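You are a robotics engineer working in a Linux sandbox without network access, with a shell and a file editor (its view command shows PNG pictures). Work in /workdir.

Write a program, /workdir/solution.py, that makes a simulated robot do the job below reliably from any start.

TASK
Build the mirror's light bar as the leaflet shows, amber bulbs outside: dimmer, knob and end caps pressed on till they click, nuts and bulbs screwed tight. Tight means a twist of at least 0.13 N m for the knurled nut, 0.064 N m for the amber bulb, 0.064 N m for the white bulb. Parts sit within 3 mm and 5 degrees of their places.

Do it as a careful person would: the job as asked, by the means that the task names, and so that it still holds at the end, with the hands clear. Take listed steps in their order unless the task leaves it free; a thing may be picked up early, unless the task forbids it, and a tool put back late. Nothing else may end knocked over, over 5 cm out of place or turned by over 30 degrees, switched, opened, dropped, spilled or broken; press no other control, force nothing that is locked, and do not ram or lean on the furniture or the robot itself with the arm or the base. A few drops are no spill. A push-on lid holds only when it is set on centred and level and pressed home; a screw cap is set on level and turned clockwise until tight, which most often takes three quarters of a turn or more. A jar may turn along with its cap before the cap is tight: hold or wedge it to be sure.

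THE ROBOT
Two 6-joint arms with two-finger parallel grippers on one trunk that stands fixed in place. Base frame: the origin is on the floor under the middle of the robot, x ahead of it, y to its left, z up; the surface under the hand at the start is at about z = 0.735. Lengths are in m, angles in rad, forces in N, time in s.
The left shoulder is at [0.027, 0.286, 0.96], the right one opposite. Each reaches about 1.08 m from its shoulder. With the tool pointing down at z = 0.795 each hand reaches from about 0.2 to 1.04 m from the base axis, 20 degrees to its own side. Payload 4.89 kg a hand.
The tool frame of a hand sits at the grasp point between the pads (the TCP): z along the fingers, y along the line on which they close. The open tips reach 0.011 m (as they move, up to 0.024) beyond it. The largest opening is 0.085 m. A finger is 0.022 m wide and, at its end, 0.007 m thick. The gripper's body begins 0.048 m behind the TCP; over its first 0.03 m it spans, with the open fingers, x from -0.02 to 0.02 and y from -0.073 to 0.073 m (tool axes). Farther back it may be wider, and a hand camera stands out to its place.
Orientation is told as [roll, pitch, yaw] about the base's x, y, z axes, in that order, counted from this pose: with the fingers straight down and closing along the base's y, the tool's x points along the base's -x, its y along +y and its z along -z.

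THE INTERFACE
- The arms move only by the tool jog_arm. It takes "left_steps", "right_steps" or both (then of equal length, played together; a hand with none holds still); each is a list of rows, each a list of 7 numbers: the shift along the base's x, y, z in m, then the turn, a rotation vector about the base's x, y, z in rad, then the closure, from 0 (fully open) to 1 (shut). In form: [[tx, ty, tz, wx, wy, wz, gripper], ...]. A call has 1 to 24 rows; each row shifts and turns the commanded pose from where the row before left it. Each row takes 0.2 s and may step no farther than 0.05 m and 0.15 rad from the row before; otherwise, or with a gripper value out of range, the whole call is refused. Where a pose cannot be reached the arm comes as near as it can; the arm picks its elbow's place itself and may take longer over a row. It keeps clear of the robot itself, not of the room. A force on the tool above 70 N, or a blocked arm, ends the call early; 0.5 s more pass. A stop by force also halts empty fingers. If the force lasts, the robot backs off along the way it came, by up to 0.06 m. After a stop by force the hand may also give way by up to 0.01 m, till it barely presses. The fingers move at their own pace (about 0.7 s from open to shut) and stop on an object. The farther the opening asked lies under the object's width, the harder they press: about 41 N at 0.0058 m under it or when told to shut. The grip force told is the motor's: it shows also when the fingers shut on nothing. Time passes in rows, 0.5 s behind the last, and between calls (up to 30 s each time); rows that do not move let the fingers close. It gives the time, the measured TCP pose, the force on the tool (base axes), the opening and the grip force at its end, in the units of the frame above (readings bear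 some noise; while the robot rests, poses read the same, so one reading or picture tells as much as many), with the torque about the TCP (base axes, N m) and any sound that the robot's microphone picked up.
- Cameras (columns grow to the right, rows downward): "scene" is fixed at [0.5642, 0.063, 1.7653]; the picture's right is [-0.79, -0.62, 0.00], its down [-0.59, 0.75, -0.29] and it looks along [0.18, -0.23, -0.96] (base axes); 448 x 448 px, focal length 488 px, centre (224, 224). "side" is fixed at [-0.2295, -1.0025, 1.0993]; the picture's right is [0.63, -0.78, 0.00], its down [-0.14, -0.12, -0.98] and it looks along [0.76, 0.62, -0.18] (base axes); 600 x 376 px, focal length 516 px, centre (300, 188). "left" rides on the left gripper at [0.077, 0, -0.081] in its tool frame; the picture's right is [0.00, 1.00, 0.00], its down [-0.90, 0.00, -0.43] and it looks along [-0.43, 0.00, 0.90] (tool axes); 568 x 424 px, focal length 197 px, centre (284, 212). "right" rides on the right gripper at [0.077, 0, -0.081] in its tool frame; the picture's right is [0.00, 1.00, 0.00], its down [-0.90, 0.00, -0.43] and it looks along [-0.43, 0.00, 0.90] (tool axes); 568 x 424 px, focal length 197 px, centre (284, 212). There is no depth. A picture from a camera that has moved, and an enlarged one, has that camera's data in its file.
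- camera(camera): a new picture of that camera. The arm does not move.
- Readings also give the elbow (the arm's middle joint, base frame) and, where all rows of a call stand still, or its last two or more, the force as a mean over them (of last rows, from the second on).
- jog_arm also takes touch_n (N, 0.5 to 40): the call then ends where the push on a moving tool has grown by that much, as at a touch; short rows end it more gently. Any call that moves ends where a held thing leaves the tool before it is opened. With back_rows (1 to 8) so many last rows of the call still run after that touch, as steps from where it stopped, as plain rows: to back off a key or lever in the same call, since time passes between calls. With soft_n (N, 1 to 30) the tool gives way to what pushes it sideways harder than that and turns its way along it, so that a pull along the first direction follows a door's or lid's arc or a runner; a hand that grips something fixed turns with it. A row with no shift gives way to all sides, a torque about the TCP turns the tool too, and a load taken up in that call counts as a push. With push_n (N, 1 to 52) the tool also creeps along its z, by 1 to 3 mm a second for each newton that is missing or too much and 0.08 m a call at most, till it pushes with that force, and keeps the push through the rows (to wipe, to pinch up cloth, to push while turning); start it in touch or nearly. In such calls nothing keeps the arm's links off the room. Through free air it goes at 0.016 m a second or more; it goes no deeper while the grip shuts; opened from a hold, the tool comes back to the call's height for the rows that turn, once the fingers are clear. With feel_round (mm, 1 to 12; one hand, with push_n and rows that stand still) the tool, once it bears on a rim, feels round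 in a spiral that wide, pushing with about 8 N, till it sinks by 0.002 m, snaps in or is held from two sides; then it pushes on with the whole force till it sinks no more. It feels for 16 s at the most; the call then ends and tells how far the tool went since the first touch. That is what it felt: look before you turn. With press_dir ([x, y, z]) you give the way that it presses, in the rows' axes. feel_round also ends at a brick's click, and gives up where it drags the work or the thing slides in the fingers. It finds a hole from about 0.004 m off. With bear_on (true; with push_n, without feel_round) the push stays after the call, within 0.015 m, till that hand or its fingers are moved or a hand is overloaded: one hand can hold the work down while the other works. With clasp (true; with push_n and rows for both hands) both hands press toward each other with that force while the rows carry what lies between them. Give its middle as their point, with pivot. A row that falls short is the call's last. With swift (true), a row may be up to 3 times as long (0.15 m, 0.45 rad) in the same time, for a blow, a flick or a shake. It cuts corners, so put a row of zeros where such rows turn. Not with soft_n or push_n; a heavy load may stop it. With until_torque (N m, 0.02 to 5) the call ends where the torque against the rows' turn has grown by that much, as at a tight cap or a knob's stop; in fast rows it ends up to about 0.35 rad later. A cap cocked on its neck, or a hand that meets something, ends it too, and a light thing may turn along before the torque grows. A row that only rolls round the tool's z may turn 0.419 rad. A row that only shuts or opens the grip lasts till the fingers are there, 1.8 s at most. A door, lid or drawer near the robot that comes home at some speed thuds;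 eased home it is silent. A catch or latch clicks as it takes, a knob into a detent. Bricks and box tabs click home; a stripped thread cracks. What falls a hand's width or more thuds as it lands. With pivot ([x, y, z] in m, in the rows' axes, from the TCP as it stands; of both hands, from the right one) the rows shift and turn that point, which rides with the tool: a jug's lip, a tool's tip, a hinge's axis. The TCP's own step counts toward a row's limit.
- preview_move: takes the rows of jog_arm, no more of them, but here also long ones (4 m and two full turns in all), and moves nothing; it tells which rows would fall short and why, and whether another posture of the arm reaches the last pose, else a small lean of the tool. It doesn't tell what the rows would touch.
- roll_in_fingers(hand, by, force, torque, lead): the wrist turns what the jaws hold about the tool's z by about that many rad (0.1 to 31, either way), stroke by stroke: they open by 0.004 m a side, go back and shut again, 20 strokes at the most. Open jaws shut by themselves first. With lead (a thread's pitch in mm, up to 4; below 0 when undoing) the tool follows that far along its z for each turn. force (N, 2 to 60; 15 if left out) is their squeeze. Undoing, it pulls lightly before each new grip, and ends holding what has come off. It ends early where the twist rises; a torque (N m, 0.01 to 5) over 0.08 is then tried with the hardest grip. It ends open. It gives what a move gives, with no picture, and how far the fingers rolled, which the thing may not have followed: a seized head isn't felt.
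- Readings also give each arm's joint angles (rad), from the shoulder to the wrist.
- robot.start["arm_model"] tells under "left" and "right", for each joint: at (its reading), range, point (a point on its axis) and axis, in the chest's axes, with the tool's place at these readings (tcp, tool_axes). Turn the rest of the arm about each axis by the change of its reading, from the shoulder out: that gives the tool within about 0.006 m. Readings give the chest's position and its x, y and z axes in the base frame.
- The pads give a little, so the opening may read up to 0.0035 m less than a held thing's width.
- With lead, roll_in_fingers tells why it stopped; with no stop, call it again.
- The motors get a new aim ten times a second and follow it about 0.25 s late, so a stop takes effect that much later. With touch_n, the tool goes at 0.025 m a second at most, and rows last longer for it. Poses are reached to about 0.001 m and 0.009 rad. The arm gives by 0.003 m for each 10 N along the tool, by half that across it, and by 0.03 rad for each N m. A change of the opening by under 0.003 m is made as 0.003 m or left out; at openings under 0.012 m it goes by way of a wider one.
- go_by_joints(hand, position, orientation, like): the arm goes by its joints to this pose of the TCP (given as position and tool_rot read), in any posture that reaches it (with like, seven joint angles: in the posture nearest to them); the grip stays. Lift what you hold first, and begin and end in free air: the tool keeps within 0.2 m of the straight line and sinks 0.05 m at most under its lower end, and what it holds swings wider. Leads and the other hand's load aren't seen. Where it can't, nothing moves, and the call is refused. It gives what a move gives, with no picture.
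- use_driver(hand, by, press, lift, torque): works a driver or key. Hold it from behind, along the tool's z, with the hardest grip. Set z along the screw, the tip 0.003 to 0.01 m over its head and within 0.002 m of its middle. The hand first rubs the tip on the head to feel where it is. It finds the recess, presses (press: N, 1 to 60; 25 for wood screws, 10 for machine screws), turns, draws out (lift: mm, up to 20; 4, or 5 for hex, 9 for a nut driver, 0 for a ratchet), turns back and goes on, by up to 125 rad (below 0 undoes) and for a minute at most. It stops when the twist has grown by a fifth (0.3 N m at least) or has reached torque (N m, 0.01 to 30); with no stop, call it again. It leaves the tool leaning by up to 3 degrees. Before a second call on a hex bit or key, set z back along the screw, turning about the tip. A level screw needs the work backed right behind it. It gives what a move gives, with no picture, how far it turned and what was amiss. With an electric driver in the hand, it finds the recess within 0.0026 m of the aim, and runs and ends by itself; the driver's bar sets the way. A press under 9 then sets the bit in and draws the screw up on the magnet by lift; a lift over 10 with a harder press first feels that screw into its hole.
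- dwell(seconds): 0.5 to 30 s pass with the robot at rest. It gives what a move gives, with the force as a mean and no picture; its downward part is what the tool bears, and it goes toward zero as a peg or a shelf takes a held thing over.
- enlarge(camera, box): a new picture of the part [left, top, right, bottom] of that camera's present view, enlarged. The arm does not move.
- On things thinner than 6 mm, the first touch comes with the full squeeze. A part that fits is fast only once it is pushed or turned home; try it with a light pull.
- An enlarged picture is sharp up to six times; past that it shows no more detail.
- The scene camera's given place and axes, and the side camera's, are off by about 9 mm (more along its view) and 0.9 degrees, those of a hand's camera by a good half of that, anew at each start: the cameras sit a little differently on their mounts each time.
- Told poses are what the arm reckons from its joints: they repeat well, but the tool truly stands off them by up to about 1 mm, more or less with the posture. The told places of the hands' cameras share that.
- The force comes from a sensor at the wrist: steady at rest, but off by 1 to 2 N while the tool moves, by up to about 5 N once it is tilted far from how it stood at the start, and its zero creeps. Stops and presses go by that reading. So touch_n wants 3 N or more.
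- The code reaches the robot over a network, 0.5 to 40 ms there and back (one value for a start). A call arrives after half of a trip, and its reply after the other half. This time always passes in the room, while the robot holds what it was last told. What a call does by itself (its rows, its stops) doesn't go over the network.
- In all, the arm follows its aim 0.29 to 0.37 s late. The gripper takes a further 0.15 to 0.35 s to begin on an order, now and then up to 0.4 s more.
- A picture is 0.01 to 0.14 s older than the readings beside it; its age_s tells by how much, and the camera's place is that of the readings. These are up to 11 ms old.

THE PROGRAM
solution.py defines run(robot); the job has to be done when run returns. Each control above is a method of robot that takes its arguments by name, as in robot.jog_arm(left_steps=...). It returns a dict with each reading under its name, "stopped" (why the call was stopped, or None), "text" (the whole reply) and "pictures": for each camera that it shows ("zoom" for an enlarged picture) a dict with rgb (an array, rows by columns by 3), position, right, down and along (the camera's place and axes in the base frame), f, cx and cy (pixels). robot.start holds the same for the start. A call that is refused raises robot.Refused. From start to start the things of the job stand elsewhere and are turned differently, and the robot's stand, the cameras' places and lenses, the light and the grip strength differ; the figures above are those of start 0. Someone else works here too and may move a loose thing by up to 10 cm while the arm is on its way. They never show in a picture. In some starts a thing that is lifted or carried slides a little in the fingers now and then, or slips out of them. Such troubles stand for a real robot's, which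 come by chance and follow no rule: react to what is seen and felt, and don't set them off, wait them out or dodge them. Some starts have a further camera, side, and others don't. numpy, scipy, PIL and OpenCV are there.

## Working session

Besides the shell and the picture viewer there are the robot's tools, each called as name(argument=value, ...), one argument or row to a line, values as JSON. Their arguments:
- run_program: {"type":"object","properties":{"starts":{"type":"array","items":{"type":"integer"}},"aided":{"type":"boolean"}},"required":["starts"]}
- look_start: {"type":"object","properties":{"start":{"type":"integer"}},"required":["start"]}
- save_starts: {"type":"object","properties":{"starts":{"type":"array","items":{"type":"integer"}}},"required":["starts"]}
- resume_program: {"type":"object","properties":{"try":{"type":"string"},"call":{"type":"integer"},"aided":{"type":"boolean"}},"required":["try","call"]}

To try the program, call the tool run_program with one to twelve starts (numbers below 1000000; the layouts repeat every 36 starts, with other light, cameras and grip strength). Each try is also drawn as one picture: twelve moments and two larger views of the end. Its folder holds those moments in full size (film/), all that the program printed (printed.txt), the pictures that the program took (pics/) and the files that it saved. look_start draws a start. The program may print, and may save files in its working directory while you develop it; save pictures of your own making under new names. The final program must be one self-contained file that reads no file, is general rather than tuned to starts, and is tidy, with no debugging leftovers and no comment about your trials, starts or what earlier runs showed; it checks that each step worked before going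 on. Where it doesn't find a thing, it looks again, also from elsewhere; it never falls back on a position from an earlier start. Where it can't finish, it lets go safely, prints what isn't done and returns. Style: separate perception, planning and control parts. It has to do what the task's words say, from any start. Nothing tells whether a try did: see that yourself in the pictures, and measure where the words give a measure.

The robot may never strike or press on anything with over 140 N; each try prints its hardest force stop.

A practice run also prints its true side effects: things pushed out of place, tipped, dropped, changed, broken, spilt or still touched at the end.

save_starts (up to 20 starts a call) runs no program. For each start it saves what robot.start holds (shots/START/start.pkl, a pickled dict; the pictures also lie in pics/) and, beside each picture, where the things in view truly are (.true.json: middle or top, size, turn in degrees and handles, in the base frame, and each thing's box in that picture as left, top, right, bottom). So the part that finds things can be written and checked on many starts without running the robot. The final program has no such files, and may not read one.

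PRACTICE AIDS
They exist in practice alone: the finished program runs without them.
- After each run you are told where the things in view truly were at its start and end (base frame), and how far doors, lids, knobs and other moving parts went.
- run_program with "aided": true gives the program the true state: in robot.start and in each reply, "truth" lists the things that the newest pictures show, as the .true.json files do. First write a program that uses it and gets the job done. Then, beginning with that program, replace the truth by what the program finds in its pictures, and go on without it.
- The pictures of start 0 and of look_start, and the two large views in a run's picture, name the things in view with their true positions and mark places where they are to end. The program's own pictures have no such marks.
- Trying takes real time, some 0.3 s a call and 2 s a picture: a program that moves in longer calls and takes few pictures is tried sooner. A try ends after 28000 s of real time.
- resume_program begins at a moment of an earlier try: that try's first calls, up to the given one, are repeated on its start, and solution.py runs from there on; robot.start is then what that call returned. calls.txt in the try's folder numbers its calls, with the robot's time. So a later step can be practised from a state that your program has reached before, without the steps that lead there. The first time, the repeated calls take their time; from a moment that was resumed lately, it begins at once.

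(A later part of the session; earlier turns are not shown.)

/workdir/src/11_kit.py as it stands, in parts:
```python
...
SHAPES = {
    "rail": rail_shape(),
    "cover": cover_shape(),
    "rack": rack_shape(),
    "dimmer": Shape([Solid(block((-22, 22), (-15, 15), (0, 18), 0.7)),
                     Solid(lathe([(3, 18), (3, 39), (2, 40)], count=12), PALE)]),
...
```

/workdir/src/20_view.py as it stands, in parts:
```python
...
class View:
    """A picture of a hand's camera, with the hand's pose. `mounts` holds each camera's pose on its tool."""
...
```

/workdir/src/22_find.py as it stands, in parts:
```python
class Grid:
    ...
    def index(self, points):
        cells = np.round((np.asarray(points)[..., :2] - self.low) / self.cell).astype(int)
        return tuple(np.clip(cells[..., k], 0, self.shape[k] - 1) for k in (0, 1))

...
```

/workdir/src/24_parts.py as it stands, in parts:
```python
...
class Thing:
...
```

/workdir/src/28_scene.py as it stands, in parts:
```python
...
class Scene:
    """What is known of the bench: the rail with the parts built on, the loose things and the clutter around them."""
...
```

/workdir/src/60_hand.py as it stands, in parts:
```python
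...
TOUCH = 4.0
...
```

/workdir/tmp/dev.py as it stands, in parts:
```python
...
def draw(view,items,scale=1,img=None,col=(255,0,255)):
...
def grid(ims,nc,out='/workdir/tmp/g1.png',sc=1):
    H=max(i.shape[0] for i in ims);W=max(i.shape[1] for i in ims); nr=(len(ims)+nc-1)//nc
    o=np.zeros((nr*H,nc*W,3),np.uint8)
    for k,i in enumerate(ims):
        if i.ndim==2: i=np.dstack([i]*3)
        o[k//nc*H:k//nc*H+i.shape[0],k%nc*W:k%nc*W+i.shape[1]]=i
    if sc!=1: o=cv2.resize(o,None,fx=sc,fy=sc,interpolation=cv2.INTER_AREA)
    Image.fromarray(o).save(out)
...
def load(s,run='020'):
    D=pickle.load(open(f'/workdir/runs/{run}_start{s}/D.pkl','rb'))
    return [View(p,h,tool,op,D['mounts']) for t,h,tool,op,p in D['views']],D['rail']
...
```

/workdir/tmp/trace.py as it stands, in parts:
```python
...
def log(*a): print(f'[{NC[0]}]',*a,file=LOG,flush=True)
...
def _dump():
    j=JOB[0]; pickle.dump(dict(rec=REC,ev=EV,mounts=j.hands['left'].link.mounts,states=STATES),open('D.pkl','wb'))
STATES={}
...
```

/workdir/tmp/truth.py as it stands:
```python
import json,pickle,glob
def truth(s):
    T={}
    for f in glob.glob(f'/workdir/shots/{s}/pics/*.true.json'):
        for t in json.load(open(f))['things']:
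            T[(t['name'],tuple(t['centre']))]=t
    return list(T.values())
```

View /workdir/runs/021_start0/film.png

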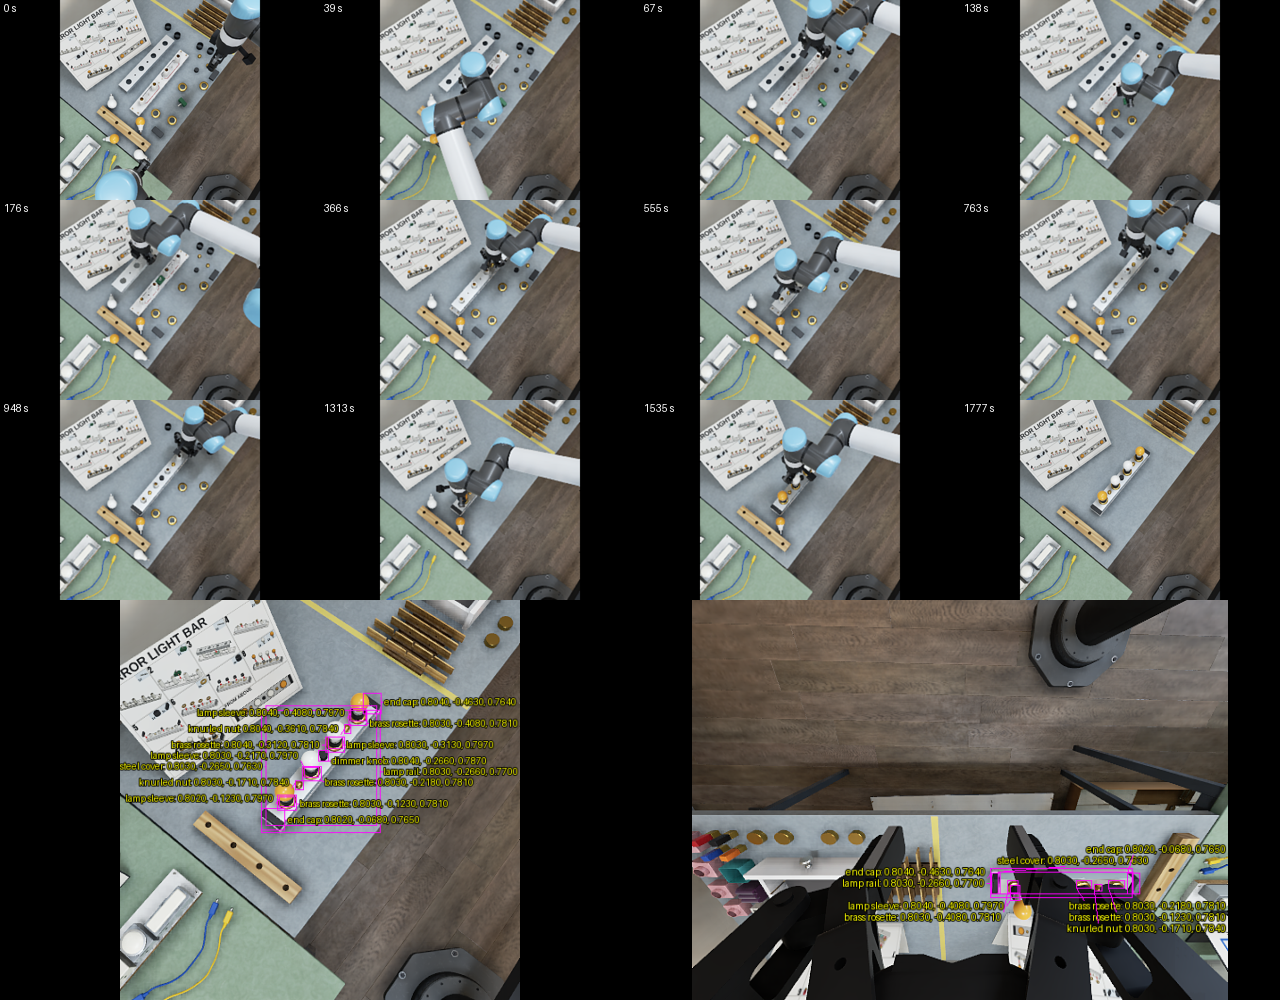

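```bash
cd /workdir && wc runs/021_start0/log.txt && head -c 14000 runs/021_start0/log.txt | sed 's/the push on the tool grew.*/TOUCH/' | cut -c1-170
```

```text
  352  6649 33918 runs/021_start0/log.txt
[40]   rail True [-0.  -0.   0.1] 0.0 sup 0.88 n 6023 [0.03 0.06]
[40] SURVEY 85s [0.8052, -0.2595] 90.0 19 19 cov:0.86 rac:0.91 sle:0.98 sle:0.98 sle:0.98 sle:0.95 kno:0.94 cap:0.89 nut:0.89 nut:0.83 cap:0.82 ros:0.82 ros:0.78 amb:0.76
[40] MOVE 85s dimmer right at [0.651, -0.239] tilt 45,45 cost 3.4 -> [0.712, -0.2]
[43]   part dimmer [-0.4  0.1 -0.1 -0.  -0.   1.3] merit 0.61 sup 0.82
[45]     r {'touch_n': 4.0} z 25.7 F [-2.   0.5 -1.1] op 0.0585  
[45]     feel err [-0.1  0.1  0.5  0.2  0.2  0.2]
[45]   grip err [-0.1  0.1  0.5  0.2  0.2  0.2]
[46]   opening 0.0 force 39.8
[50]   held dimmer fit [-0.5  0.1  0.3  0.1  0.2 -0. ] sup 0.65 n 80 spread [0.5 0.2 0.7 0.5 0.6 0.4]
[52]     r {'touch_n': 4.0} z 25.5 F [-1.2  1.1  1. ] op 0.044 stopped in row 5 (right hand): the force on the tool changed by as much as was asked; the commanded pose no
[52]     feel err [-0.2  0.4  3.8  0.1 -0.1  0.2]
[54] MOVE 107s dimmer right at [0.712, -0.2] tilt 0,0 cost 0.1 -> the dimmer at +0 mm
[57]   part dimmer [-0.3  0.4 -0.1 -0.   0.   0.1] merit 0.63 sup 0.91
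[59]     r {'touch_n': 4.0} z 27.0 F [-0.1 -0.2  0. ] op 0.0435  
[59]     feel err [ 0.6  0.4 -0.2 -0.1  0.1  0.1]
[59]   grip err [ 0.6  0.4 -0.2 -0.1  0.1  0.1]
[60]   opening -0.1 force 40.6
[63]   held dimmer fit [-0.5 -0.   0.   0.   0.5 -0.1] sup 0.68 n 82 spread [0.3 0.2 0.5 0.5 1.2 0.4]
[63]   rail True [-0.2 -0.1 -0. ] -0.11 sup 0.82 n 316 [0.1  0.15]
[66]     r {'touch_n': 4.0} z 48.1 F [ 0.4 -0.1  0.8] op 0.0299 stopped in row 5 (right hand): the force on the tool changed by as much as was asked; the commanded pose n
[66]     feel err [0.2 0.  9.  0.1 0.1 0.1]
[67]     r {'push_n': 24} z 42.0 F [-6.7 -1.2 22.4] op 0.0299  snap
[68]     eased z 42.0 [-3.5 -0.5 10.1]
[68]   inserted True [ 0.8  0.2 -0.1 -0.1 -0.   0.1]
[72]   rail True [ 0.4 -0.4  0.2] 0.1 sup 0.89 n 562 [0.05 0.25]
[72] MOVE 128s cover right at [0.92, -0.298] tilt 0,0 cost 0.1 -> the cover at +0 mm
[77]     r {'touch_n': 4.0} z 24.1 F [ 0.1  0.  -0.2] op 0.0721  
[77]     feel err [ 0.  -0.1 -0.9  0.2 -0.   0.4]
[77]   grip err [ 0.  -0.1 -0.9  0.2 -0.   0.4]
[78]   opening 0.0 force 40.5
[81]   held cover fit [-0.2 -0.  -0.6 -0.1 -1.1  0. ] sup 0.76 n 105 spread [0.1 0.3 0.5 0.5 0.6 0.3]
[81]   rail True [-0.5  0.6  0.2] -0.09 sup 0.92 n 428 [0.19 0.18]
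[84]     r {'touch_n': 4.0} z 39.5 F [ 0.6  0.7 -0.4] op 0.058 stopped in row 9 (right hand): the force on the tool changed by as much as was asked; the commanded pose no
[84]     feel err [0.1 0.1 3.5 0.1 0.  0.1]
[84]   inserted True [0.1 0.1 0.5 0.1 0.  0.1]
[88]   rail True [-1.   0.3  0.1] -0.61 sup 0.61 n 49 [0.28 0.33]
[88] MOVE 143s nut right at [0.731, -0.502] tilt 0,0 cost 0.1 -> the nut at -95 mm
[91]   part nut [ 0.4  0.6 -0.   0.  -0.  -0.1] merit 0.74 sup 1.00
[93]     r {'touch_n': 4.0} z 27.7 F [0.  0.5 0.5] op 0.0337  
[93]     feel err [-0.   0.1  0.   0.  -0.2 -0.1]
[93]   grip err [-0.   0.1  0.   0.  -0.2 -0.1]
[94]   opening -1.3 force 40.9
[97]   held nut fit [-1.   0.1  0.7 -0.  -1.5 -0. ] sup 1.00 n 35 spread [1.  0.2 1.2 0.6 4.6 0.6]
[97]   rail True [-0.3 -0.2 -0. ] 1.18 sup 0.77 n 138 [0.25 0.18]
[100]     r {'touch_n': 4.0} z 73.1 F [0.3 0.5 0.3] op 0.0177 stopped in row 4 (right hand): the force on the tool changed by as much as was asked; the commanded pose now
[100]     feel err [ 0.3  0.3  2.4 -0.  -0.3 -0.1]
[100]   inserted True [ 0.5  0.3  4.4 -0.  -0.3 -0.1]
[101]     r {'by': 25, 'force': 20, 'torque': 0.18, 'lead': 0.8} z 71.1 F [ 0.5  0.2 -0.2] op 0.0275   fingers rolled=19.722 strokes=7
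[102]     r {'by': 25, 'force': 20, 'torque': 0.18, 'lead': 0.8} z 69.1 F [ 0.3  0.2 -0.2] op 0.0275   fingers rolled=15.708 strokes=6
[103]     r {'by': 25, 'force': 20, 'torque': 0.18, 'lead': 0.8} z 68.9 F [-0.5  0.3  0. ] op 0.0275 the twist at the wrist rose to the torque asked for  fingers rolled=2
[106]   rail True [1.8 0.4 0. ] -1.1 sup 0.89 n 98 [0.46 0.23]
[106] MOVE 272s nut right at [0.666, -0.484] tilt 0,0 cost 0.1 -> the nut at +95 mm
[109]   part nut [ 0.2 -0.5 -0.  -0.   0.   0.4] merit 0.71 sup 0.98
[111]     r {'touch_n': 4.0} z 28.0 F [0.1 0.4 0.2] op 0.0328  
[111]     feel err [ 0.5  0.2  0.4  0.3 -0.3 -0. ]
[111]   grip err [ 0.5  0.2  0.4  0.3 -0.3 -0. ]
[112]   opening -1.3 force 41.1
[116]   held nut fit [-0.6  0.5  0.8 -0.  -1.4 -0. ] sup 0.93 n 39 spread [1.  0.2 1.3 0.6 4.7 0.6]
[116]   rail True [-0.4  0.3  0.1] 0.89 sup 0.64 n 103 [0.22 0.18]
[119]     r {'touch_n': 4.0} z 73.5 F [ 0.8 -0.1  0.6] op 0.0177 stopped in row 4 (right hand): the force on the tool changed by as much as was asked; the commanded pose 
[119]     feel err [ 0.3  0.1  2.4  0.1 -0.2  0. ]
[119]   inserted True [ 0.4  0.2  4.4  0.1 -0.2  0. ]
[120]     r {'by': 25, 'force': 20, 'torque': 0.18, 'lead': 0.8} z 71.2 F [0.1 0.5 0.1] op 0.0275   fingers rolled=19.548 strokes=7
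[121]     r {'by': 25, 'force': 20, 'torque': 0.18, 'lead': 0.8} z 70.3 F [ 0.2  0.3 -0.1] op 0.0275   fingers rolled=15.708 strokes=6
[122]     r {'by': 25, 'force': 20, 'torque': 0.18, 'lead': 0.8} z 69.6 F [0.  0.2 0.1] op 0.0269 the twist at the wrist rose to the torque asked for  fingers rolled=2.46
[125]   rail True [-1.  -1.3  0. ] -0.61 sup 0.89 n 163 [0.34 0.09]
[125] MOVE 403s cap right at [0.656, -0.048] tilt 45,45 cost 5.2 -> [0.658, -0.05]
[129]   part cap [-0.2  0.5 -0.1 -0.   0.   0. ] merit 0.35 sup 0.65
[131]     r {'touch_n': 4.0} z 23.6 F [-2.6  0.4 -1.3] op 0.0721  
[131]     feel err [-0.5 -0.1 -0.3  0.1  0.1  0.3]
[131]   grip err [-0.5 -0.1 -0.3  0.1  0.1  0.3]
[132]   opening 0.0 force 40.4
[136]   held cap fit [-0.4 -0.   1.6 -0.2  1.7  0.3] sup 0.98 n 102 spread [0.7 0.4 1.  0.5 2.  0.4]
[138]     r {'touch_n': 4.0} z 24.3 F [-1.7  0.8  1. ] op 0.058 stopped in row 5 (right hand): the force on the tool changed by as much as was asked; the commanded pose n
[138]     feel err [ 0.4  0.2  5.1 -0.  -0.  -0.1]
[140] MOVE 420s cap right at [0.658, -0.05] tilt 0,0 cost 1.4 -> the cap at +198 mm
[143]   part cap [ 1.1  0.2 -0.3 -0.  -0.  -0. ] merit 0.75 sup 1.00
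[145]     r {'touch_n': 4.0} z 24.4 F [-0.3 -0.3  0.4] op 0.0716  
[145]     feel err [ 0.3 -0.1 -0.4  0.1 -0.1 -0. ]
[145]   grip err [ 0.3 -0.1 -0.4  0.1 -0.1 -0. ]
[146]   opening 0.0 force 40.4
[149]   held cap fit [-0.   0.   0.8 -0.  -4.   0.1] sup 0.56 n 61 spread [1.2 0.4 1.2 0.5 2.8 0.4]
[149]   rail True [-0.6 -0.1  0.2] -0.17 sup 0.82 n 92 [0.43 0.13]
[152]     r {'touch_n': 4.0} z 59.9 F [0.  0.1 0.4] op 0.058 stopped in row 4 (right hand): the force on the tool changed by as much as was asked; the commanded pose now 
[152]     feel err [ 0.7 -0.4  3.  -0.3 -0.1 -0.2]
[154]     r {'touch_n': 4.0} z 59.7 F [-0.4  0.3  0.8] op 0.058 stopped in row 3 (right hand): the force on the tool changed by as much as was asked; the commanded pose n
[154]     feel err [ 0.8  1.5 22.8 -0.1  0.3 -0.1]
[155]     r {'push_n': 24} z 59.0 F [-2.8  2.4 22.4] op 0.058  
[156]     eased z 59.2 [-1.3  2.8 11.4]
[157]     r {'push_n': 24, 'feel_round': 3} z 50.8 F [-0.4  0.   2.1] op 0.058 stopped in row 6 (right hand): it sank and bears again, or is held from two sides; the comm
[158]     eased z 56.7 [-0.2  0.2 -0.6]
[158]   inserted False [ 0.8  5.7 16.8  0.4 -1.5  1.1]
[161]   held cap fit [-0.3  0.1  0.5 -0.2 -0.4  0.2] sup 0.58 n 62 spread [1.1 0.4 1.3 0.5 2.7 0.4]
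[161]   rail True [-1.3 -1.8  0.1] 0.43 sup 0.80 n 86 [0.41 0.12]
[164]     r {'touch_n': 4.0} z 59.7 F [-0.4  0.1  0.3] op 0.058 stopped in row 4 (right hand): the force on the tool changed by as much as was asked; the commanded pose n
[164]     feel err [-0.2  0.2  2.9  0.2  0.2 -0.3]
[166]     r {'touch_n': 4.0} z 60.1 F [-1.4  0.4  2.4] op 0.058 stopped in row 3 (right hand): the force on the tool changed by as much as was asked; the commanded pose n
[166]     feel err [ 0.6  1.4 23.3 -0.2  0.   0.2]
[167]     r {'push_n': 24} z 59.2 F [-1.6  1.1 23.8] op 0.058  
[168]     eased z 59.6 [ 1.   1.6 11.6]
[169]     r {'push_n': 24, 'feel_round': 3} z 50.8 F [0.4 0.  2.3] op 0.058 stopped in row 6 (right hand): it sank and bears again, or is held from two sides; the command
[170]     eased z 57.1 [ 0.1  0.1 -0.6]
[170]   inserted False [ 2.1  5.  17.4  0.8 -2.3  0.4]
[173]   held cap fit [-0.3  0.1  0.7 -0.1 -1.9  0.2] sup 0.46 n 49 spread [1.2 0.4 1.2 0.5 4.2 0.4]
[173]   rail True [-1.5 -0.9  0.1] 0.1 sup 0.79 n 88 [0.43 0.11]
[176]     r {'touch_n': 4.0} z 59.6 F [-0.1  0.1  0.8] op 0.058 stopped in row 4 (right hand): the force on the tool changed by as much as was asked; the commanded pose n
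[176]     feel err [ 0.2  0.5  2.7 -0.1  0.1  0.2]
[178]     r {'touch_n': 4.0} z 59.4 F [0.3 0.6 1. ] op 0.058 stopped in row 2 (right hand): the force on the tool changed by as much as was asked; the commanded pose now 
[178]     feel err [ 0.1  1.6 22.5 -0.   0.3  0.1]
[179]     r {'push_n': 24} z 58.9 F [-3.2  2.1 22.8] op 0.058  
[180]     eased z 59.1 [-0.8  3.2 11.2]
[181]     r {'push_n': 24, 'feel_round': 3} z 60.1 F [0.9 4.5 8.1] op 0.058   the right tool went since the first touch=[0.0016, -0.0021, 0.0008]
[182]     eased z 62.6 [-0.4  1.2 -0.4]
[182]   inserted False [ 1.2 -1.8 22.7 -0.1 -0.   2.3]
[183] SETBACK the cap at +198 mm does not go on
[186]   held cap fit [-0.4  0.1  0.6 -0.2  0.7  0.2] sup 0.98 n 106 spread [0.8 0.3 0.9 0.4 2.  0.4]
[188]     r {'touch_n': 4.0} z 24.4 F [0.1 0.4 0.9] op 0.058 stopped in row 5 (right hand): the force on the tool changed by as much as was asked; the commanded pose now 
[188]     feel err [ 0.3  0.3  3.7  0.1  0.3 -0.1]
[212]   rail True [ 0.6 -2.7  0.3] 0.05 sup 0.80 n 1112 [0.11 0.12]
[230]   rail True [-0.1  0.   0.2] 0.02 sup 0.84 n 2930 [0.05 0.06]
[230] SURVEY 581s [0.801, -0.2655] 90.1 15 15 rac:0.93 sle:0.99 sle:0.99 sle:0.98 sle:0.97 kno:0.93 cap:0.91 whi:0.89 ros:0.80 amb:0.79 ros:0.77 cap:0.76 ros:0.75 whi:0.7
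[230] MOVE 581s cap right at [0.658, -0.05] tilt 0,0 cost 1.2 -> the cap at +198 mm
[233]   part cap [ 0.3  0.2 -0.3 -0.  -0.  -0.5] merit 0.72 sup 0.98
[235]     r {'touch_n': 4.0} z 24.7 F [0.  0.  0.3] op 0.0724  
[235]     feel err [ 0.5  0.3 -0.  -0.1  0.1  0.3]
[235]   grip err [ 0.5  0.3 -0.  -0.1  0.1  0.3]
[236]   opening 0.0 force 40.7
[240]   held cap fit [-0.3  0.1  1.1  0.1 -4.9 -0.1] sup 0.54 n 57 spread [1.2 0.4 1.3 0.5 2.6 0.4]
[240]   rail True [-0.6  0.2  0.1] -0.1 sup 0.78 n 82 [0.51 0.12]
[243]     r {'touch_n': 4.0} z 57.3 F [-0.5 -0.3  0.3] op 0.058  
[243]     feel err [ 0.3  0.3  0.1  0.1 -0.5 -0.2]
[245]     r {'touch_n': 4.0} z 50.0 F [-0.4  0.5  0.6] op 0.058 stopped in row 3 (right hand): the force on the tool changed by as much as was asked; the commanded 
```

```bash
cd /workdir && cat > tmp/lg.sh <<'EOF'
#!/bin/bash
sed -e 's/stopped in row [0-9]* ([a-z]* hand): //' -e 's/the force on the tool changed by as much as was asked.*in reach/TOUCH/' -e 's/the force on the tool changed by as much as was asked[^=]*$/TOUCH/' -e 's/; the commanded pose now[^=]*$//' -e "s/{'touch_n': 4.0}/t/" -e 's/  */ /g' -e "s/{'by'.*}/roll/" /workdir/runs/$1/log.txt
EOF
chmod +x tmp/lg.sh; tmp/lg.sh 021_start0 | awk -F'[][]' '$2>=245' | grep -v "grip err\|feel err\|opening\| t z [0-9.]* F [^T]*$" | cut -c1-150
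```

```text
[245] r t z 50.0 F [-0.4 0.5 0.6] op 0.058 the force on the tool changed by as much as was asked; the commanded pose now lies on the row's line, as fa
[246] r {'push_n': 24} z 40.4 F [-2.3 0.7 16.4] op 0.058 snap
[247] r {} z 40.8 F [0.1 1.6 4.9] op 0.058 pop
[247] eased z 40.8 [0.1 1.6 4.9]
[247] inserted True [ 0.4 0.5 0.6 0. -0.1 -0.2]
[251] rail True [ 0.1 -0.4 0.6] 0.15 sup 0.84 n 130 [0.45 0.14]
[251] MOVE 614s cap right at [0.61, -0.458] tilt 45,45 cost 4.9 -> [0.696, -0.212]
[254] part cap [ 1.3 0.1 -0.3 0. 0. -0.2] merit 0.70 sup 1.00
[261] held cap fit [-0.6 -0.2 0.5 -0. 0.6 0.1] sup 1.00 n 109 spread [0.5 0.2 0.7 0.5 0.6 0.4]
[263] r t z 22.4 F [-1.1 -1.3 2.8] op 0.058 the force on the tool changed by as much as was asked; the commanded pose now lies on the row's line, as f
[265] MOVE 631s knob right at [0.698, -0.426] tilt 0,0 cost 0.0 -> the knob at +0 mm
[268] part knob [ 0.4 0.4 -0.1 -0. -0. -0. ] merit 0.69 sup 0.92
[274] held knob fit [-0.6 -0.2 0.3 0. -1.2 -0. ] sup 0.94 n 47 spread [0.6 0.2 0.7 0.6 4.5 0.6]
[274] rail True [0. 0.1 0.1] 0.47 sup 0.72 n 68 [0.22 0.2 ]
[277] r t z 80.4 F [-0.3 0.3 -0.7] op 0.024 the force on the tool changed by as much as was asked; the commanded pose now lies on the row's line, as f
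[278] r {'push_n': 24} z 71.3 F [-6.7 -1. 22.7] op 0.024 snap
[279] eased z 71.2 [-1.2 1.5 10.6]
[279] inserted True [ 0.7 -0. -0.4 0.2 -0.2 0. ]
[283] rail True [ 0.1 -0.3 0.1] -0.48 sup 0.93 n 232 [0.1 0.13]
[283] MOVE 653s cap right at [0.696, -0.212] tilt 0,0 cost 1.2 -> the cap at -198 mm
[287] part cap [ 0.1 0.4 -0.3 0. 0. -0.3] merit 0.63 sup 0.94
[294] held cap fit [ 0.1 -0.1 0.1 0. -0.8 0.1] sup 0.89 n 95 spread [1.2 0.4 1.4 0.5 2.5 0.4]
[294] rail True [ 0.9 -0.2 0.3] -0.09 sup 0.85 n 90 [0.39 0.12]
[299] r t z 54.7 F [-0.1 -0.1 -0.4] op 0.058 the force on the tool changed by as much as was asked; the commanded pose now lies on the row's line, as 
[300] r {'push_n': 24} z 49.1 F [-6. 0.4 22.5] op 0.058 
[301] eased z 49.3 [-0.5 1.7 8.6]
[302] r {'push_n': 24, 'feel_round': 3} z 39.2 F [-0.8 -0.6 3.1] op 0.058 it sank and bears again, or is held from two sides; the commanded pose is no
[303] eased z 43.1 [-0.6 1.1 -5.4]
[303] inserted True [ 0.1 0.4 3.2 -0.7 -0.7 -1.8]
[307] rail True [0.4 1.3 0.1] -0.15 sup 0.73 n 110 [0.34 0.13]
[307] MOVE 710s rosette right at [0.721, -0.115] tilt 0,0 cost 0.1 -> the rosette at +142 mm
[310] part rosette [ 0.4 -0.2 0.1 0. 0. -0.2] merit 0.70 sup 0.98
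[316] held rosette fit [ 0.7 0. -0.3 0.1 0.6 0. ] sup 0.73 n 125 spread [0.5 0.2 0.8 0.5 1. 0.6]
[316] rail True [-1.6 -0.1 0. ] 0.02 sup 0.72 n 58 [0.87 0.16]
[319] r t z 65.3 F [-0.1 0.2 0.7] op 0.0461 the force on the tool changed by as much as was asked; the commanded pose now lies on the row's line, as f
[319] inserted True [ 0.1 0.1 0.3 0.2 -0. 0.2]
[323] rail True [ 0.7 -0. 0.3] 0.49 sup 0.63 n 107 [0.23 0.11]
[323] MOVE 727s rosette right at [0.699, -0.306] tilt 0,0 cost 0.1 -> the rosette at -48 mm
[326] part rosette [ 0.2 0.1 0.1 0. -0. 2.1] merit 0.61 sup 0.86
[332] held rosette fit [ 0.7 0. -0.7 -0.1 0. 0. ] sup 0.87 n 146 spread [0.4 0.1 0.6 0.5 0.8 0.6]
[332] rail True [0.6 0.2 0.1] -0.46 sup 0.79 n 74 [0.26 0.18]
[335] r t z 65.4 F [0.1 0.2 1.2] op 0.0452 the force on the tool changed by as much as was asked; the commanded pose now lies on the row's line, as fa
[335] inserted True [ 0.5 0.5 0.8 0.1 -0.2 0.2]
[339] rail True [-0.1 0.3 0.2] 0.11 sup 0.89 n 123 [0.13 0.13]
[339] MOVE 746s rosette right at [0.637, -0.137] tilt 0,0 cost 0.1 -> the rosette at +48 mm
[342] part rosette [ 0.9 0.2 0.1 -0. -0. -1.4] merit 0.59 sup 0.88
[348] held rosette fit [ 0.7 0.5 -0.9 -0.1 0.2 -0. ] sup 0.82 n 140 spread [0.4 0.1 0.6 0.5 0.7 0.6]
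[348] rail True [-0.6 -0.1 0.1] 0.05 sup 0.90 n 83 [0.17 0.16]
[351] r t z 65.2 F [ 0. -0.2 1.3] op 0.0452 the force on the tool changed by as much as was asked; the commanded pose now lies on the row's line, as f
[351] inserted True [ 0.3 -0.1 0.2 -0.1 0.2 -0.3]
[355] rail True [-0. -0.5 0.7] 0.23 sup 0.90 n 227 [0.1 0.13]
[355] MOVE 762s rosette right at [0.618, -0.379] tilt 0,0 cost 0.1 -> the rosette at -142 mm
[358] part rosette [ 0.6 -0.4 0.1 0. 0. -2.1] merit 0.73 sup 0.97
[364] held rosette fit [ 0.9 0.2 -1.7 -0.1 0.2 -0. ] sup 0.87 n 152 spread [0.4 0.1 0.6 0.5 0.6 0.6]
[364] rail True [ 0.4 0.6 -0.2] -0.12 sup 0.87 n 248 [0.11 0.2 ]
[367] r t z 64.8 F [-0.2 0.2 0.9] op 0.0461 the force on the tool changed by as much as was asked; the commanded pose now lies on the row's line, as f
[367] inserted True [-0.1 -0.1 -0.5 -0. 0.2 -0.3]
[371] rail True [-0. 0.7 -0.2] -0.0 sup 0.79 n 208 [0.19 0.12]
[371] MOVE 781s sleeve right at [0.703, -0.561] tilt 0,0 cost 0.2 -> the sleeve at -142 mm
[374] part sleeve [0.6 0.3 0.1 0. 0. 0.9] merit 0.65 sup 0.87
[380] held sleeve fit [-0.1 -0.2 -0.3 0. -0.6 0. ] sup 0.96 n 73 spread [0.4 0.1 0.4 0.6 2.8 0.6]
[380] rail True [-0.1 -1.3 -0. ] -0.02 sup 0.83 n 293 [0.1 0.17]
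[383] r t z 78.1 F [0. 0.2 0.8] op 0.0348 the force on the tool changed by as much as was asked; the commanded pose now lies on the row's line, as far
[383] inserted True [0.6 0.1 0.3 0.4 0.2 0.1]
[387] rail True [ 0.2 0.3 -0.1] 0.02 sup 0.89 n 264 [0.12 0.2 ]
[387] MOVE 797s sleeve right at [0.764, -0.55] tilt 0,0 cost 0.2 -> the sleeve at -48 mm
[390] part sleeve [ 0.5 0.4 0. 0. 0. -0.7] merit 0.72 sup 0.97
[396] held sleeve fit [ 0.2 0.5 -0.4 -0.1 0.1 0. ] sup 0.93 n 69 spread [0.4 0.2 0.4 0.6 3. 0.6]
[396] rail True [ 0.1 -0.3 0. ] -0.12 sup 0.84 n 75 [0.19 0.2 ]
[399] r t z 79.1 F [ 0. -0.1 0.8] op 0.034 the force on the tool changed by as much as was asked; the commanded pose now lies on the row's line, as fa
[399] inserted True [ 0.3 -0.2 -0.1 -0.2 0.2 0.4]
[403] rail True [-0. 0.8 0.2] -0.04 sup 0.92 n 176 [0.1 0.18]
[403] MOVE 814s sleeve right at [0.97, -0.539] tilt 12,12 cost 0.2 -> the sleeve at +48 mm
[406] part sleeve [ 0.8 0.8 0. 0. -0. 1. ] merit 0.66 sup 0.88
[412] held sleeve fit [-1. 0.4 2.2 -0. 2.8 0. ] sup 0.81 n 58 spread [0.5 0.2 0.9 0.6 1.9 0.6]
[412] rail True [-0. -0.4 0.1] 0.27 sup 0.67 n 54 [0.3 0.43]
[415] r t z 78.8 F [0.2 0.1 1.5] op 0.0348 the force on the tool changed by as much as was asked; the commanded pose now lies on the row's line, as fa
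[415] inserted True [ 0.3 0.5 0.4 0.1 0.2 -0. ]
[419] rail True [-0.2 -0.5 0.2] 0.06 sup 0.61 n 66 [0.6 0.35]
[419] MOVE 831s sleeve right at [0.898, -0.526] tilt 0,0 cost 0.1 -> the sleeve at +142 mm
[422] part sleeve [ 0.2 0.5 0.1 -0. 0. -1.3] merit 0.71 sup 0.94
[428] held sleeve fit [ 0. -0.3 -0.3 0. -0.3 0. ] sup 0.85 n 62 spread [0.4 0.2 0.4 0.6 3.1 0.6]
[428] rail True [0.4 0.3 0.1] 0.08 sup 0.79 n 118 [0.53 0.13]
[431] r t z 79.0 F [0.6 0.4 0.3] op 0.034 the force on the tool changed by as much as was asked; the commanded pose now lies on the row's line, as far
[431] inserted True [ 0.3 -0.3 0.1 -0.1 -0.2 0.2]
[435] rail True [-0.4 0.2 -0.1] -0.19 sup 0.77 n 143 [0.47 0.11]
[435] MOVE 850s amber bulb left at [0.791, 0.099] tilt 37,41 cost 1.4 -> the amber bulb at +142 mm
[439] part amber bulb [-0.1 -0.5 0. 0. -0. 0.8] merit 0.46 sup 0.87
[446] held amber bulb fit [ 1.5 -0.6 -1.1 0.8 -1.6 0.2] sup 0.73 n 91 spread [0.4 0.2 0.5 2.4 2. 3.3]
[446] rail True [ 0.5 -0.6 0.5] 0.19 sup 0.98 n 188 [0.42 0.15]
[449] l t z 133.2 F [-0.3 2.5 1. ] op 0.042 the force on the tool changed by as much as was asked; the commanded pose now lies on the row's line, as f
[449] inserted True [-0.3 -0.3 9.3 -0.2 -0.4 0.1]
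[458] r roll z 121.2 F [-0.5 0.8 -0.5] op 0.0644 fingers rolled=18.151 strokes=7
[459] r roll z 121.8 F [-0.1 0.6 -0.1] op 0.0648 the twist at the wrist rose to the torque asked for fingers rolled=0.489 strokes=2
[462] rail True [-0.2 0.6 0.4] -0.49 sup 0.87 n 216 [0.22 0.19]
[462] MOVE 962s white bulb right at [0.911, -0.015] tilt 30,44 cost 1.8 -> the white bulb at -48 mm
[465] part white bulb [-0.9 -0.9 3.4 1.3 -0.9 -0.9] merit 0.58 sup 0.98
[465] MOVE 965s white bulb right at [0.91, -0.016] tilt 30,44 cost 1.7 -> the white bulb at -48 mm
[467] part white bulb [ 0.1 -0.2 0. 0. 0. -0.4] merit 0.72 sup 0.98
[474] held white bulb fit [-0.1 0.1 0.8 -0.3 0.3 -1.6] sup 0.80 n 104 spread [0.5 0.2 0.5 3. 2. 3.1]
[474] rail True [0.6 0.1 0.1] 0.02 sup 0.92 n 108 [0.25 0.29]
[477] r t z 131.0 F [-1.4 1.6 0.2] op 0.0432 the force on the tool changed by as much as was asked; the commanded pose now lies on the row's line, as 
[477] inserted True [-0.2 0.4 9.7 -0.2 -0.3 0.1]
[484] r roll z 119.8 F [-0.4 0.7 -0.1] op 0.0644 fingers rolled=18.326 strokes=7
[485] r roll z 120.6 F [-0.3 0.8 -0.3] op 0.0644 the twist at the wrist rose to the torque asked for fingers rolled=0.314 strokes=2
[488] rail True [ 1.1 -1.4 -0. ] 0.24 sup 0.84 n 334 [0.1 0.16]
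[488] MOVE 1079s white bulb left at [0.665, 0.087] tilt 28,57 cost 2.6 -> the white bulb at +48 mm
[492] part white bulb [-1.3 1.9 3. -0.2 -1.7 1.2] merit 0.35 sup 0.98
[492] MOVE 1085s white bulb left at [0.664, 0.089] tilt 28,56 cost 2.2 -> the white bulb at +48 mm
[494] part white bulb [ 0. -0.1 0. -0. -0. -0.4] merit 0.37 sup 0.98
[500] held white bulb fit [ 0.3 0.1 0.6 0.3 -2. 0.8] sup 0.60 n 67 spread [0.5 0.2 0.5 3.9 3.4 3.1]
[500] rail True [-0.2 0.6 1.1] 0.25 sup 0.92 n 407 [0.09 0.09]
[503] l t z 129.5 F [-0.5 2.9 1.9] op 0.0423 the force on the tool changed by as much as was asked; the commanded pose now lies on the row's line, as 
[503] inserted True [-0.1 0.4 9.4 -0.4 -0.3 -0.1]
[512] r roll z 120.1 F [-0.1 1.5 0.2] op 0.0644 fingers rolled=18.326 strokes=7
[513] r roll z 120.4 F [0. 1.1 0.2] op 0.0644 the twist at the wrist rose to the torque asked for fingers rolled=0.314 strokes=2
[516] rail True [-0. -0.4 1.3] -0.39 sup 0.83 n 401 [0.09 0.11]
[516] MOVE 1196s amber bulb right at [0.753, -0.038] tilt 12,62 cost 1.4 -> the amber bulb at -142 mm
[519] part amber bulb [-0. 0.2 0.7 -1.6 -3.5 -0.2] merit 0.62 sup 0.97
[525] held amber bulb fit [ 0.4 -0.8 -0.3 -1.4 -0.1 1.7] sup 0.58 n 91 spread [0.3 0.1 0.3 3.6 1.5 2.2]
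[525] rail True [ 1.1 1.1 -0.1] 0.17 sup 0.60 n 128 [0.63 0.15]
[528] r t z 123.8 F [-2.6 1.9 2.4] op 0.042 the force on the tool changed by as much as was asked; the commanded pose now lies on the row's line, as f
[528] inserted True [ 0. 0.4 10.3 -0.1 -0.5 -0.3]
[535] r roll z 120.5 F [ 0.1 1.2 -0.1] op 0.0636 fingers rolled=18.5 strokes=7
[536] r roll z 121.3 F [0. 1.2 0.1] op 0.0644 the twist at the wrist rose to the torque asked for fingers rolled=0.017 strokes=2
[539] rail True [-0.5 -0.7 0.7] -0.09 sup 0.79 n 285 [0.14 0.14]
[540] END 1305s
```

```bash
cd /workdir && cat >> tmp/dev.py <<'EOF'
def loadrun(name):
    D=pickle.load(open(f'/workdir/runs/{name}/D.pkl','rb')); R={r[0]:r for r in D['rec']}
    def view(n):
        _,h,tool,op,f,c=R[n]; rgb=np.array(Image.open(f'/workdir/runs/{name}/pics/{n:03d}_zoom.png').convert('RGB'))
        v=View(dict(rgb=rgb,f=f,cx=c[0],cy=c[1]),h,tool,op,D['mounts']); v.n=n; return v
    return D,view
def overlay(D,v):
    im=v.rgb.copy()
    for e in D['ev']:
        if e[1]!=v.n: continue
        if e[0]=='rail':
            sc=Scene(); sc.rail=e[2]; sc.built=[Thing(*a) for a in e[3]]; im=draw(v,[(sc.rail_shape,sc.rail)],img=im)
        if e[0]=='held': im=draw(v,[(SHAPES[e[2]],v.tool@e[3])],img=im,col=(0,255,0))
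        if e[0]=='part': im=draw(v,[(SHAPES[e[2]],e[4])],img=im,col=(0,255,255))
    cv2.putText(im,str(v.n),(3,14),0,0.5,(255,0,0),2); return im
EOF
cat > tmp/v.py <<'EOF'
exec(open('/workdir/tmp/dev.py').read())
D,view=loadrun(sys.argv[1]); ns=list(map(int,sys.argv[2:]))
grid([overlay(D,view(n)) for n in ns],3 if len(ns)>4 else 2,sc=0.85 if len(ns)>4 else 1)
EOF
python3 tmp/v.py 021_start0 88 97 149 274 294 316 412 500 525
```

```text
Traceback (most recent call last):
  File "/workdir/tmp/v.py", line 3, in <module>
    grid([overlay(D,view(n)) for n in ns],3 if len(ns)>4 else 2,sc=0.85 if len(ns)>4 else 1)
                    ~~~~^^^
  File "<string>", line 60, in view
FileNotFoundError: [Errno 2] No such file or directory: '/workdir/runs/021_start0/pics/088_zoom.png'
```

View /workdir/tmp/g1.png

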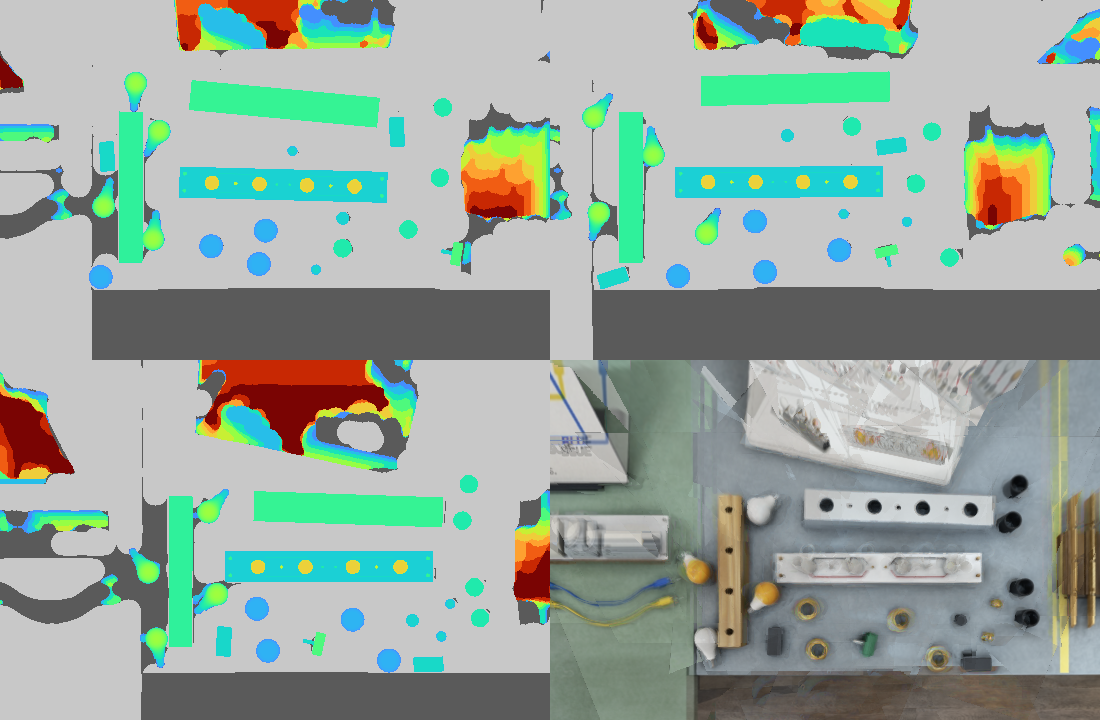

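```bash
cd /workdir && ls runs/021_start0/pics | grep png | tr '\n' ' '; ls runs/021_start0; du -sh runs; df -h . | tail -1; head -c 600 runs/021_start0/calls.txt; sed -n '86,89p' runs/021_start0/calls.txt | cut -c1-200
```

```text
000_left.png 000_right.png 000_scene.png 000_side.png 004_zoom.png 006_zoom.png 008_zoom.png 011_zoom.png 013_zoom.png 018_zoom.png 020_zoom.png 022_zoom.png 025_zoom.png 027_zoom.png 030_zoom.png 032_zoom.png 035_zoom.png 037_zoom.png 043_zoom.png 045_zoom.png 048_zoom.png 050_zoom.png 054_zoom.png 064_zoom.png 072_zoom.png 080_zoom.png 090_zoom.png 094_zoom.png 101_zoom.png 109_zoom.png 112_zoom.png 119_zoom.png 132_zoom.png 135_zoom.png 143_zoom.png 155_zoom.png 159_zoom.png 166_zoom.png 174_zoom.png 180_zoom.png 193_zoom.png 206_zoom.png 220_zoom.png 227_zoom.png 229_zoom.png 231_zoom.png 233_zoom.png 235_zoom.png 238_zoom.png 241_zoom.png 243_zoom.png 245_zoom.png 247_zoom.png 249_zoom.png 251_zoom.png 253_zoom.png 255_zoom.png 259_zoom.png 261_zoom.png 264_zoom.png 266_zoom.png 269_zoom.png 277_zoom.png 288_zoom.png 291_zoom.png 299_zoom.png 306_zoom.png 312_zoom.png 321_zoom.png 326_zoom.png 333_zoom.png 347_zoom.png 350_zoom.png 356_zoom.png 363_zoom.png 366_zoom.png 373_zoom.png 380_zoom.png 383_zoom.png 389_zoom.png 396_zoom.png 399_zoom.png 406_zoom.png 413_zoom.png 416_zoom.png 422_zoom.png 429_zoom.png 432_zoom.png 439_zoom.png 446_zoom.png 449_zoom.png 455_zoom.png 462_zoom.png 465_zoom.png 472_zoom.png 479_zoom.png 483_zoom.png 490_zoom.png 508_zoom.png 511_zoom.png 513_zoom.png 520_zoom.png 536_zoom.png 540_zoom.png 542_zoom.png 548_zoom.png 566_zoom.png 569_zoom.png 575_zoom.png 590_zoom.png D.pkl
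calls.txt
film
film.png
log.txt
pics
printed.txt
solution.py
799M	runs
/dev/vda        252G  2.4G   79G   3% /
1 4.0 s jog_arm
2 5.5 s jog_arm
3 5.5 s enlarge
4 8.0 s jog_arm
5 8.0 s enlarge
6 10.4 s jog_arm
7 10.4 s enlarge
8 13.1 s jog_arm
9 13.1 s enlarge
10 15.6 s jog_arm
11 15.7 s enlarge
12 20.0 s jog_arm
13 25.1 s jog_arm
14 25.1 s enlarge
15 27.7 s jog_arm
16 27.7 s enlarge
17 29.8 s jog_arm
18 29.8 s enlarge
19 32.2 s jog_arm
20 32.2 s enlarge
21 34.7 s jog_arm
22 34.7 s enlarge
23 38.9 s jog_arm
24 38.9 s enlarge
25 42.2 s jog_arm
26 42.2 s enlarge
27 45.6 s jog_arm
28 45.6 s enlarge
29 49.1 s jog_arm
30 49.1 s enlarge
31 54.7 s jog_arm
32 56.4 s jog_arm
33 60.3 s jog_arm
34 60.3 s enlarge
3586 185.9 s jog_arm
87 187.7 s jog_arm
88 187.7 s enlarge
89 190.0 s jog_arm
```

```bash
cd /workdir && python3 - <<'EOF'
p='tmp/dev.py'; s=open(p).read()
s=s.replace("np.array(Image.open(f'/workdir/runs/{name}/pics/{n:03d}_zoom.png').convert('RGB'))","np.array(Image.open(FS[list(R).index(n)-0]).convert('RGB'))").replace("R={r[0]:r for r in D['rec']}","R={r[0]:r for r in D['rec']}; FS=sorted(glob.glob(f'/workdir/runs/{name}/pics/*_zoom.png'),key=lambda f:int(os.path.basename(f).split('_')[0]))[-len(R):] if 'END' in open(f'/workdir/runs/{name}/log.txt').read()[-30:] else None")
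s=s.replace("states=STATES","states=STATES")
open(p,'w').write(s)
EOF
python3 tmp/v.py 021_start0 88 97 149 274 294 316 412 500 525
```

```text
(no output)
```

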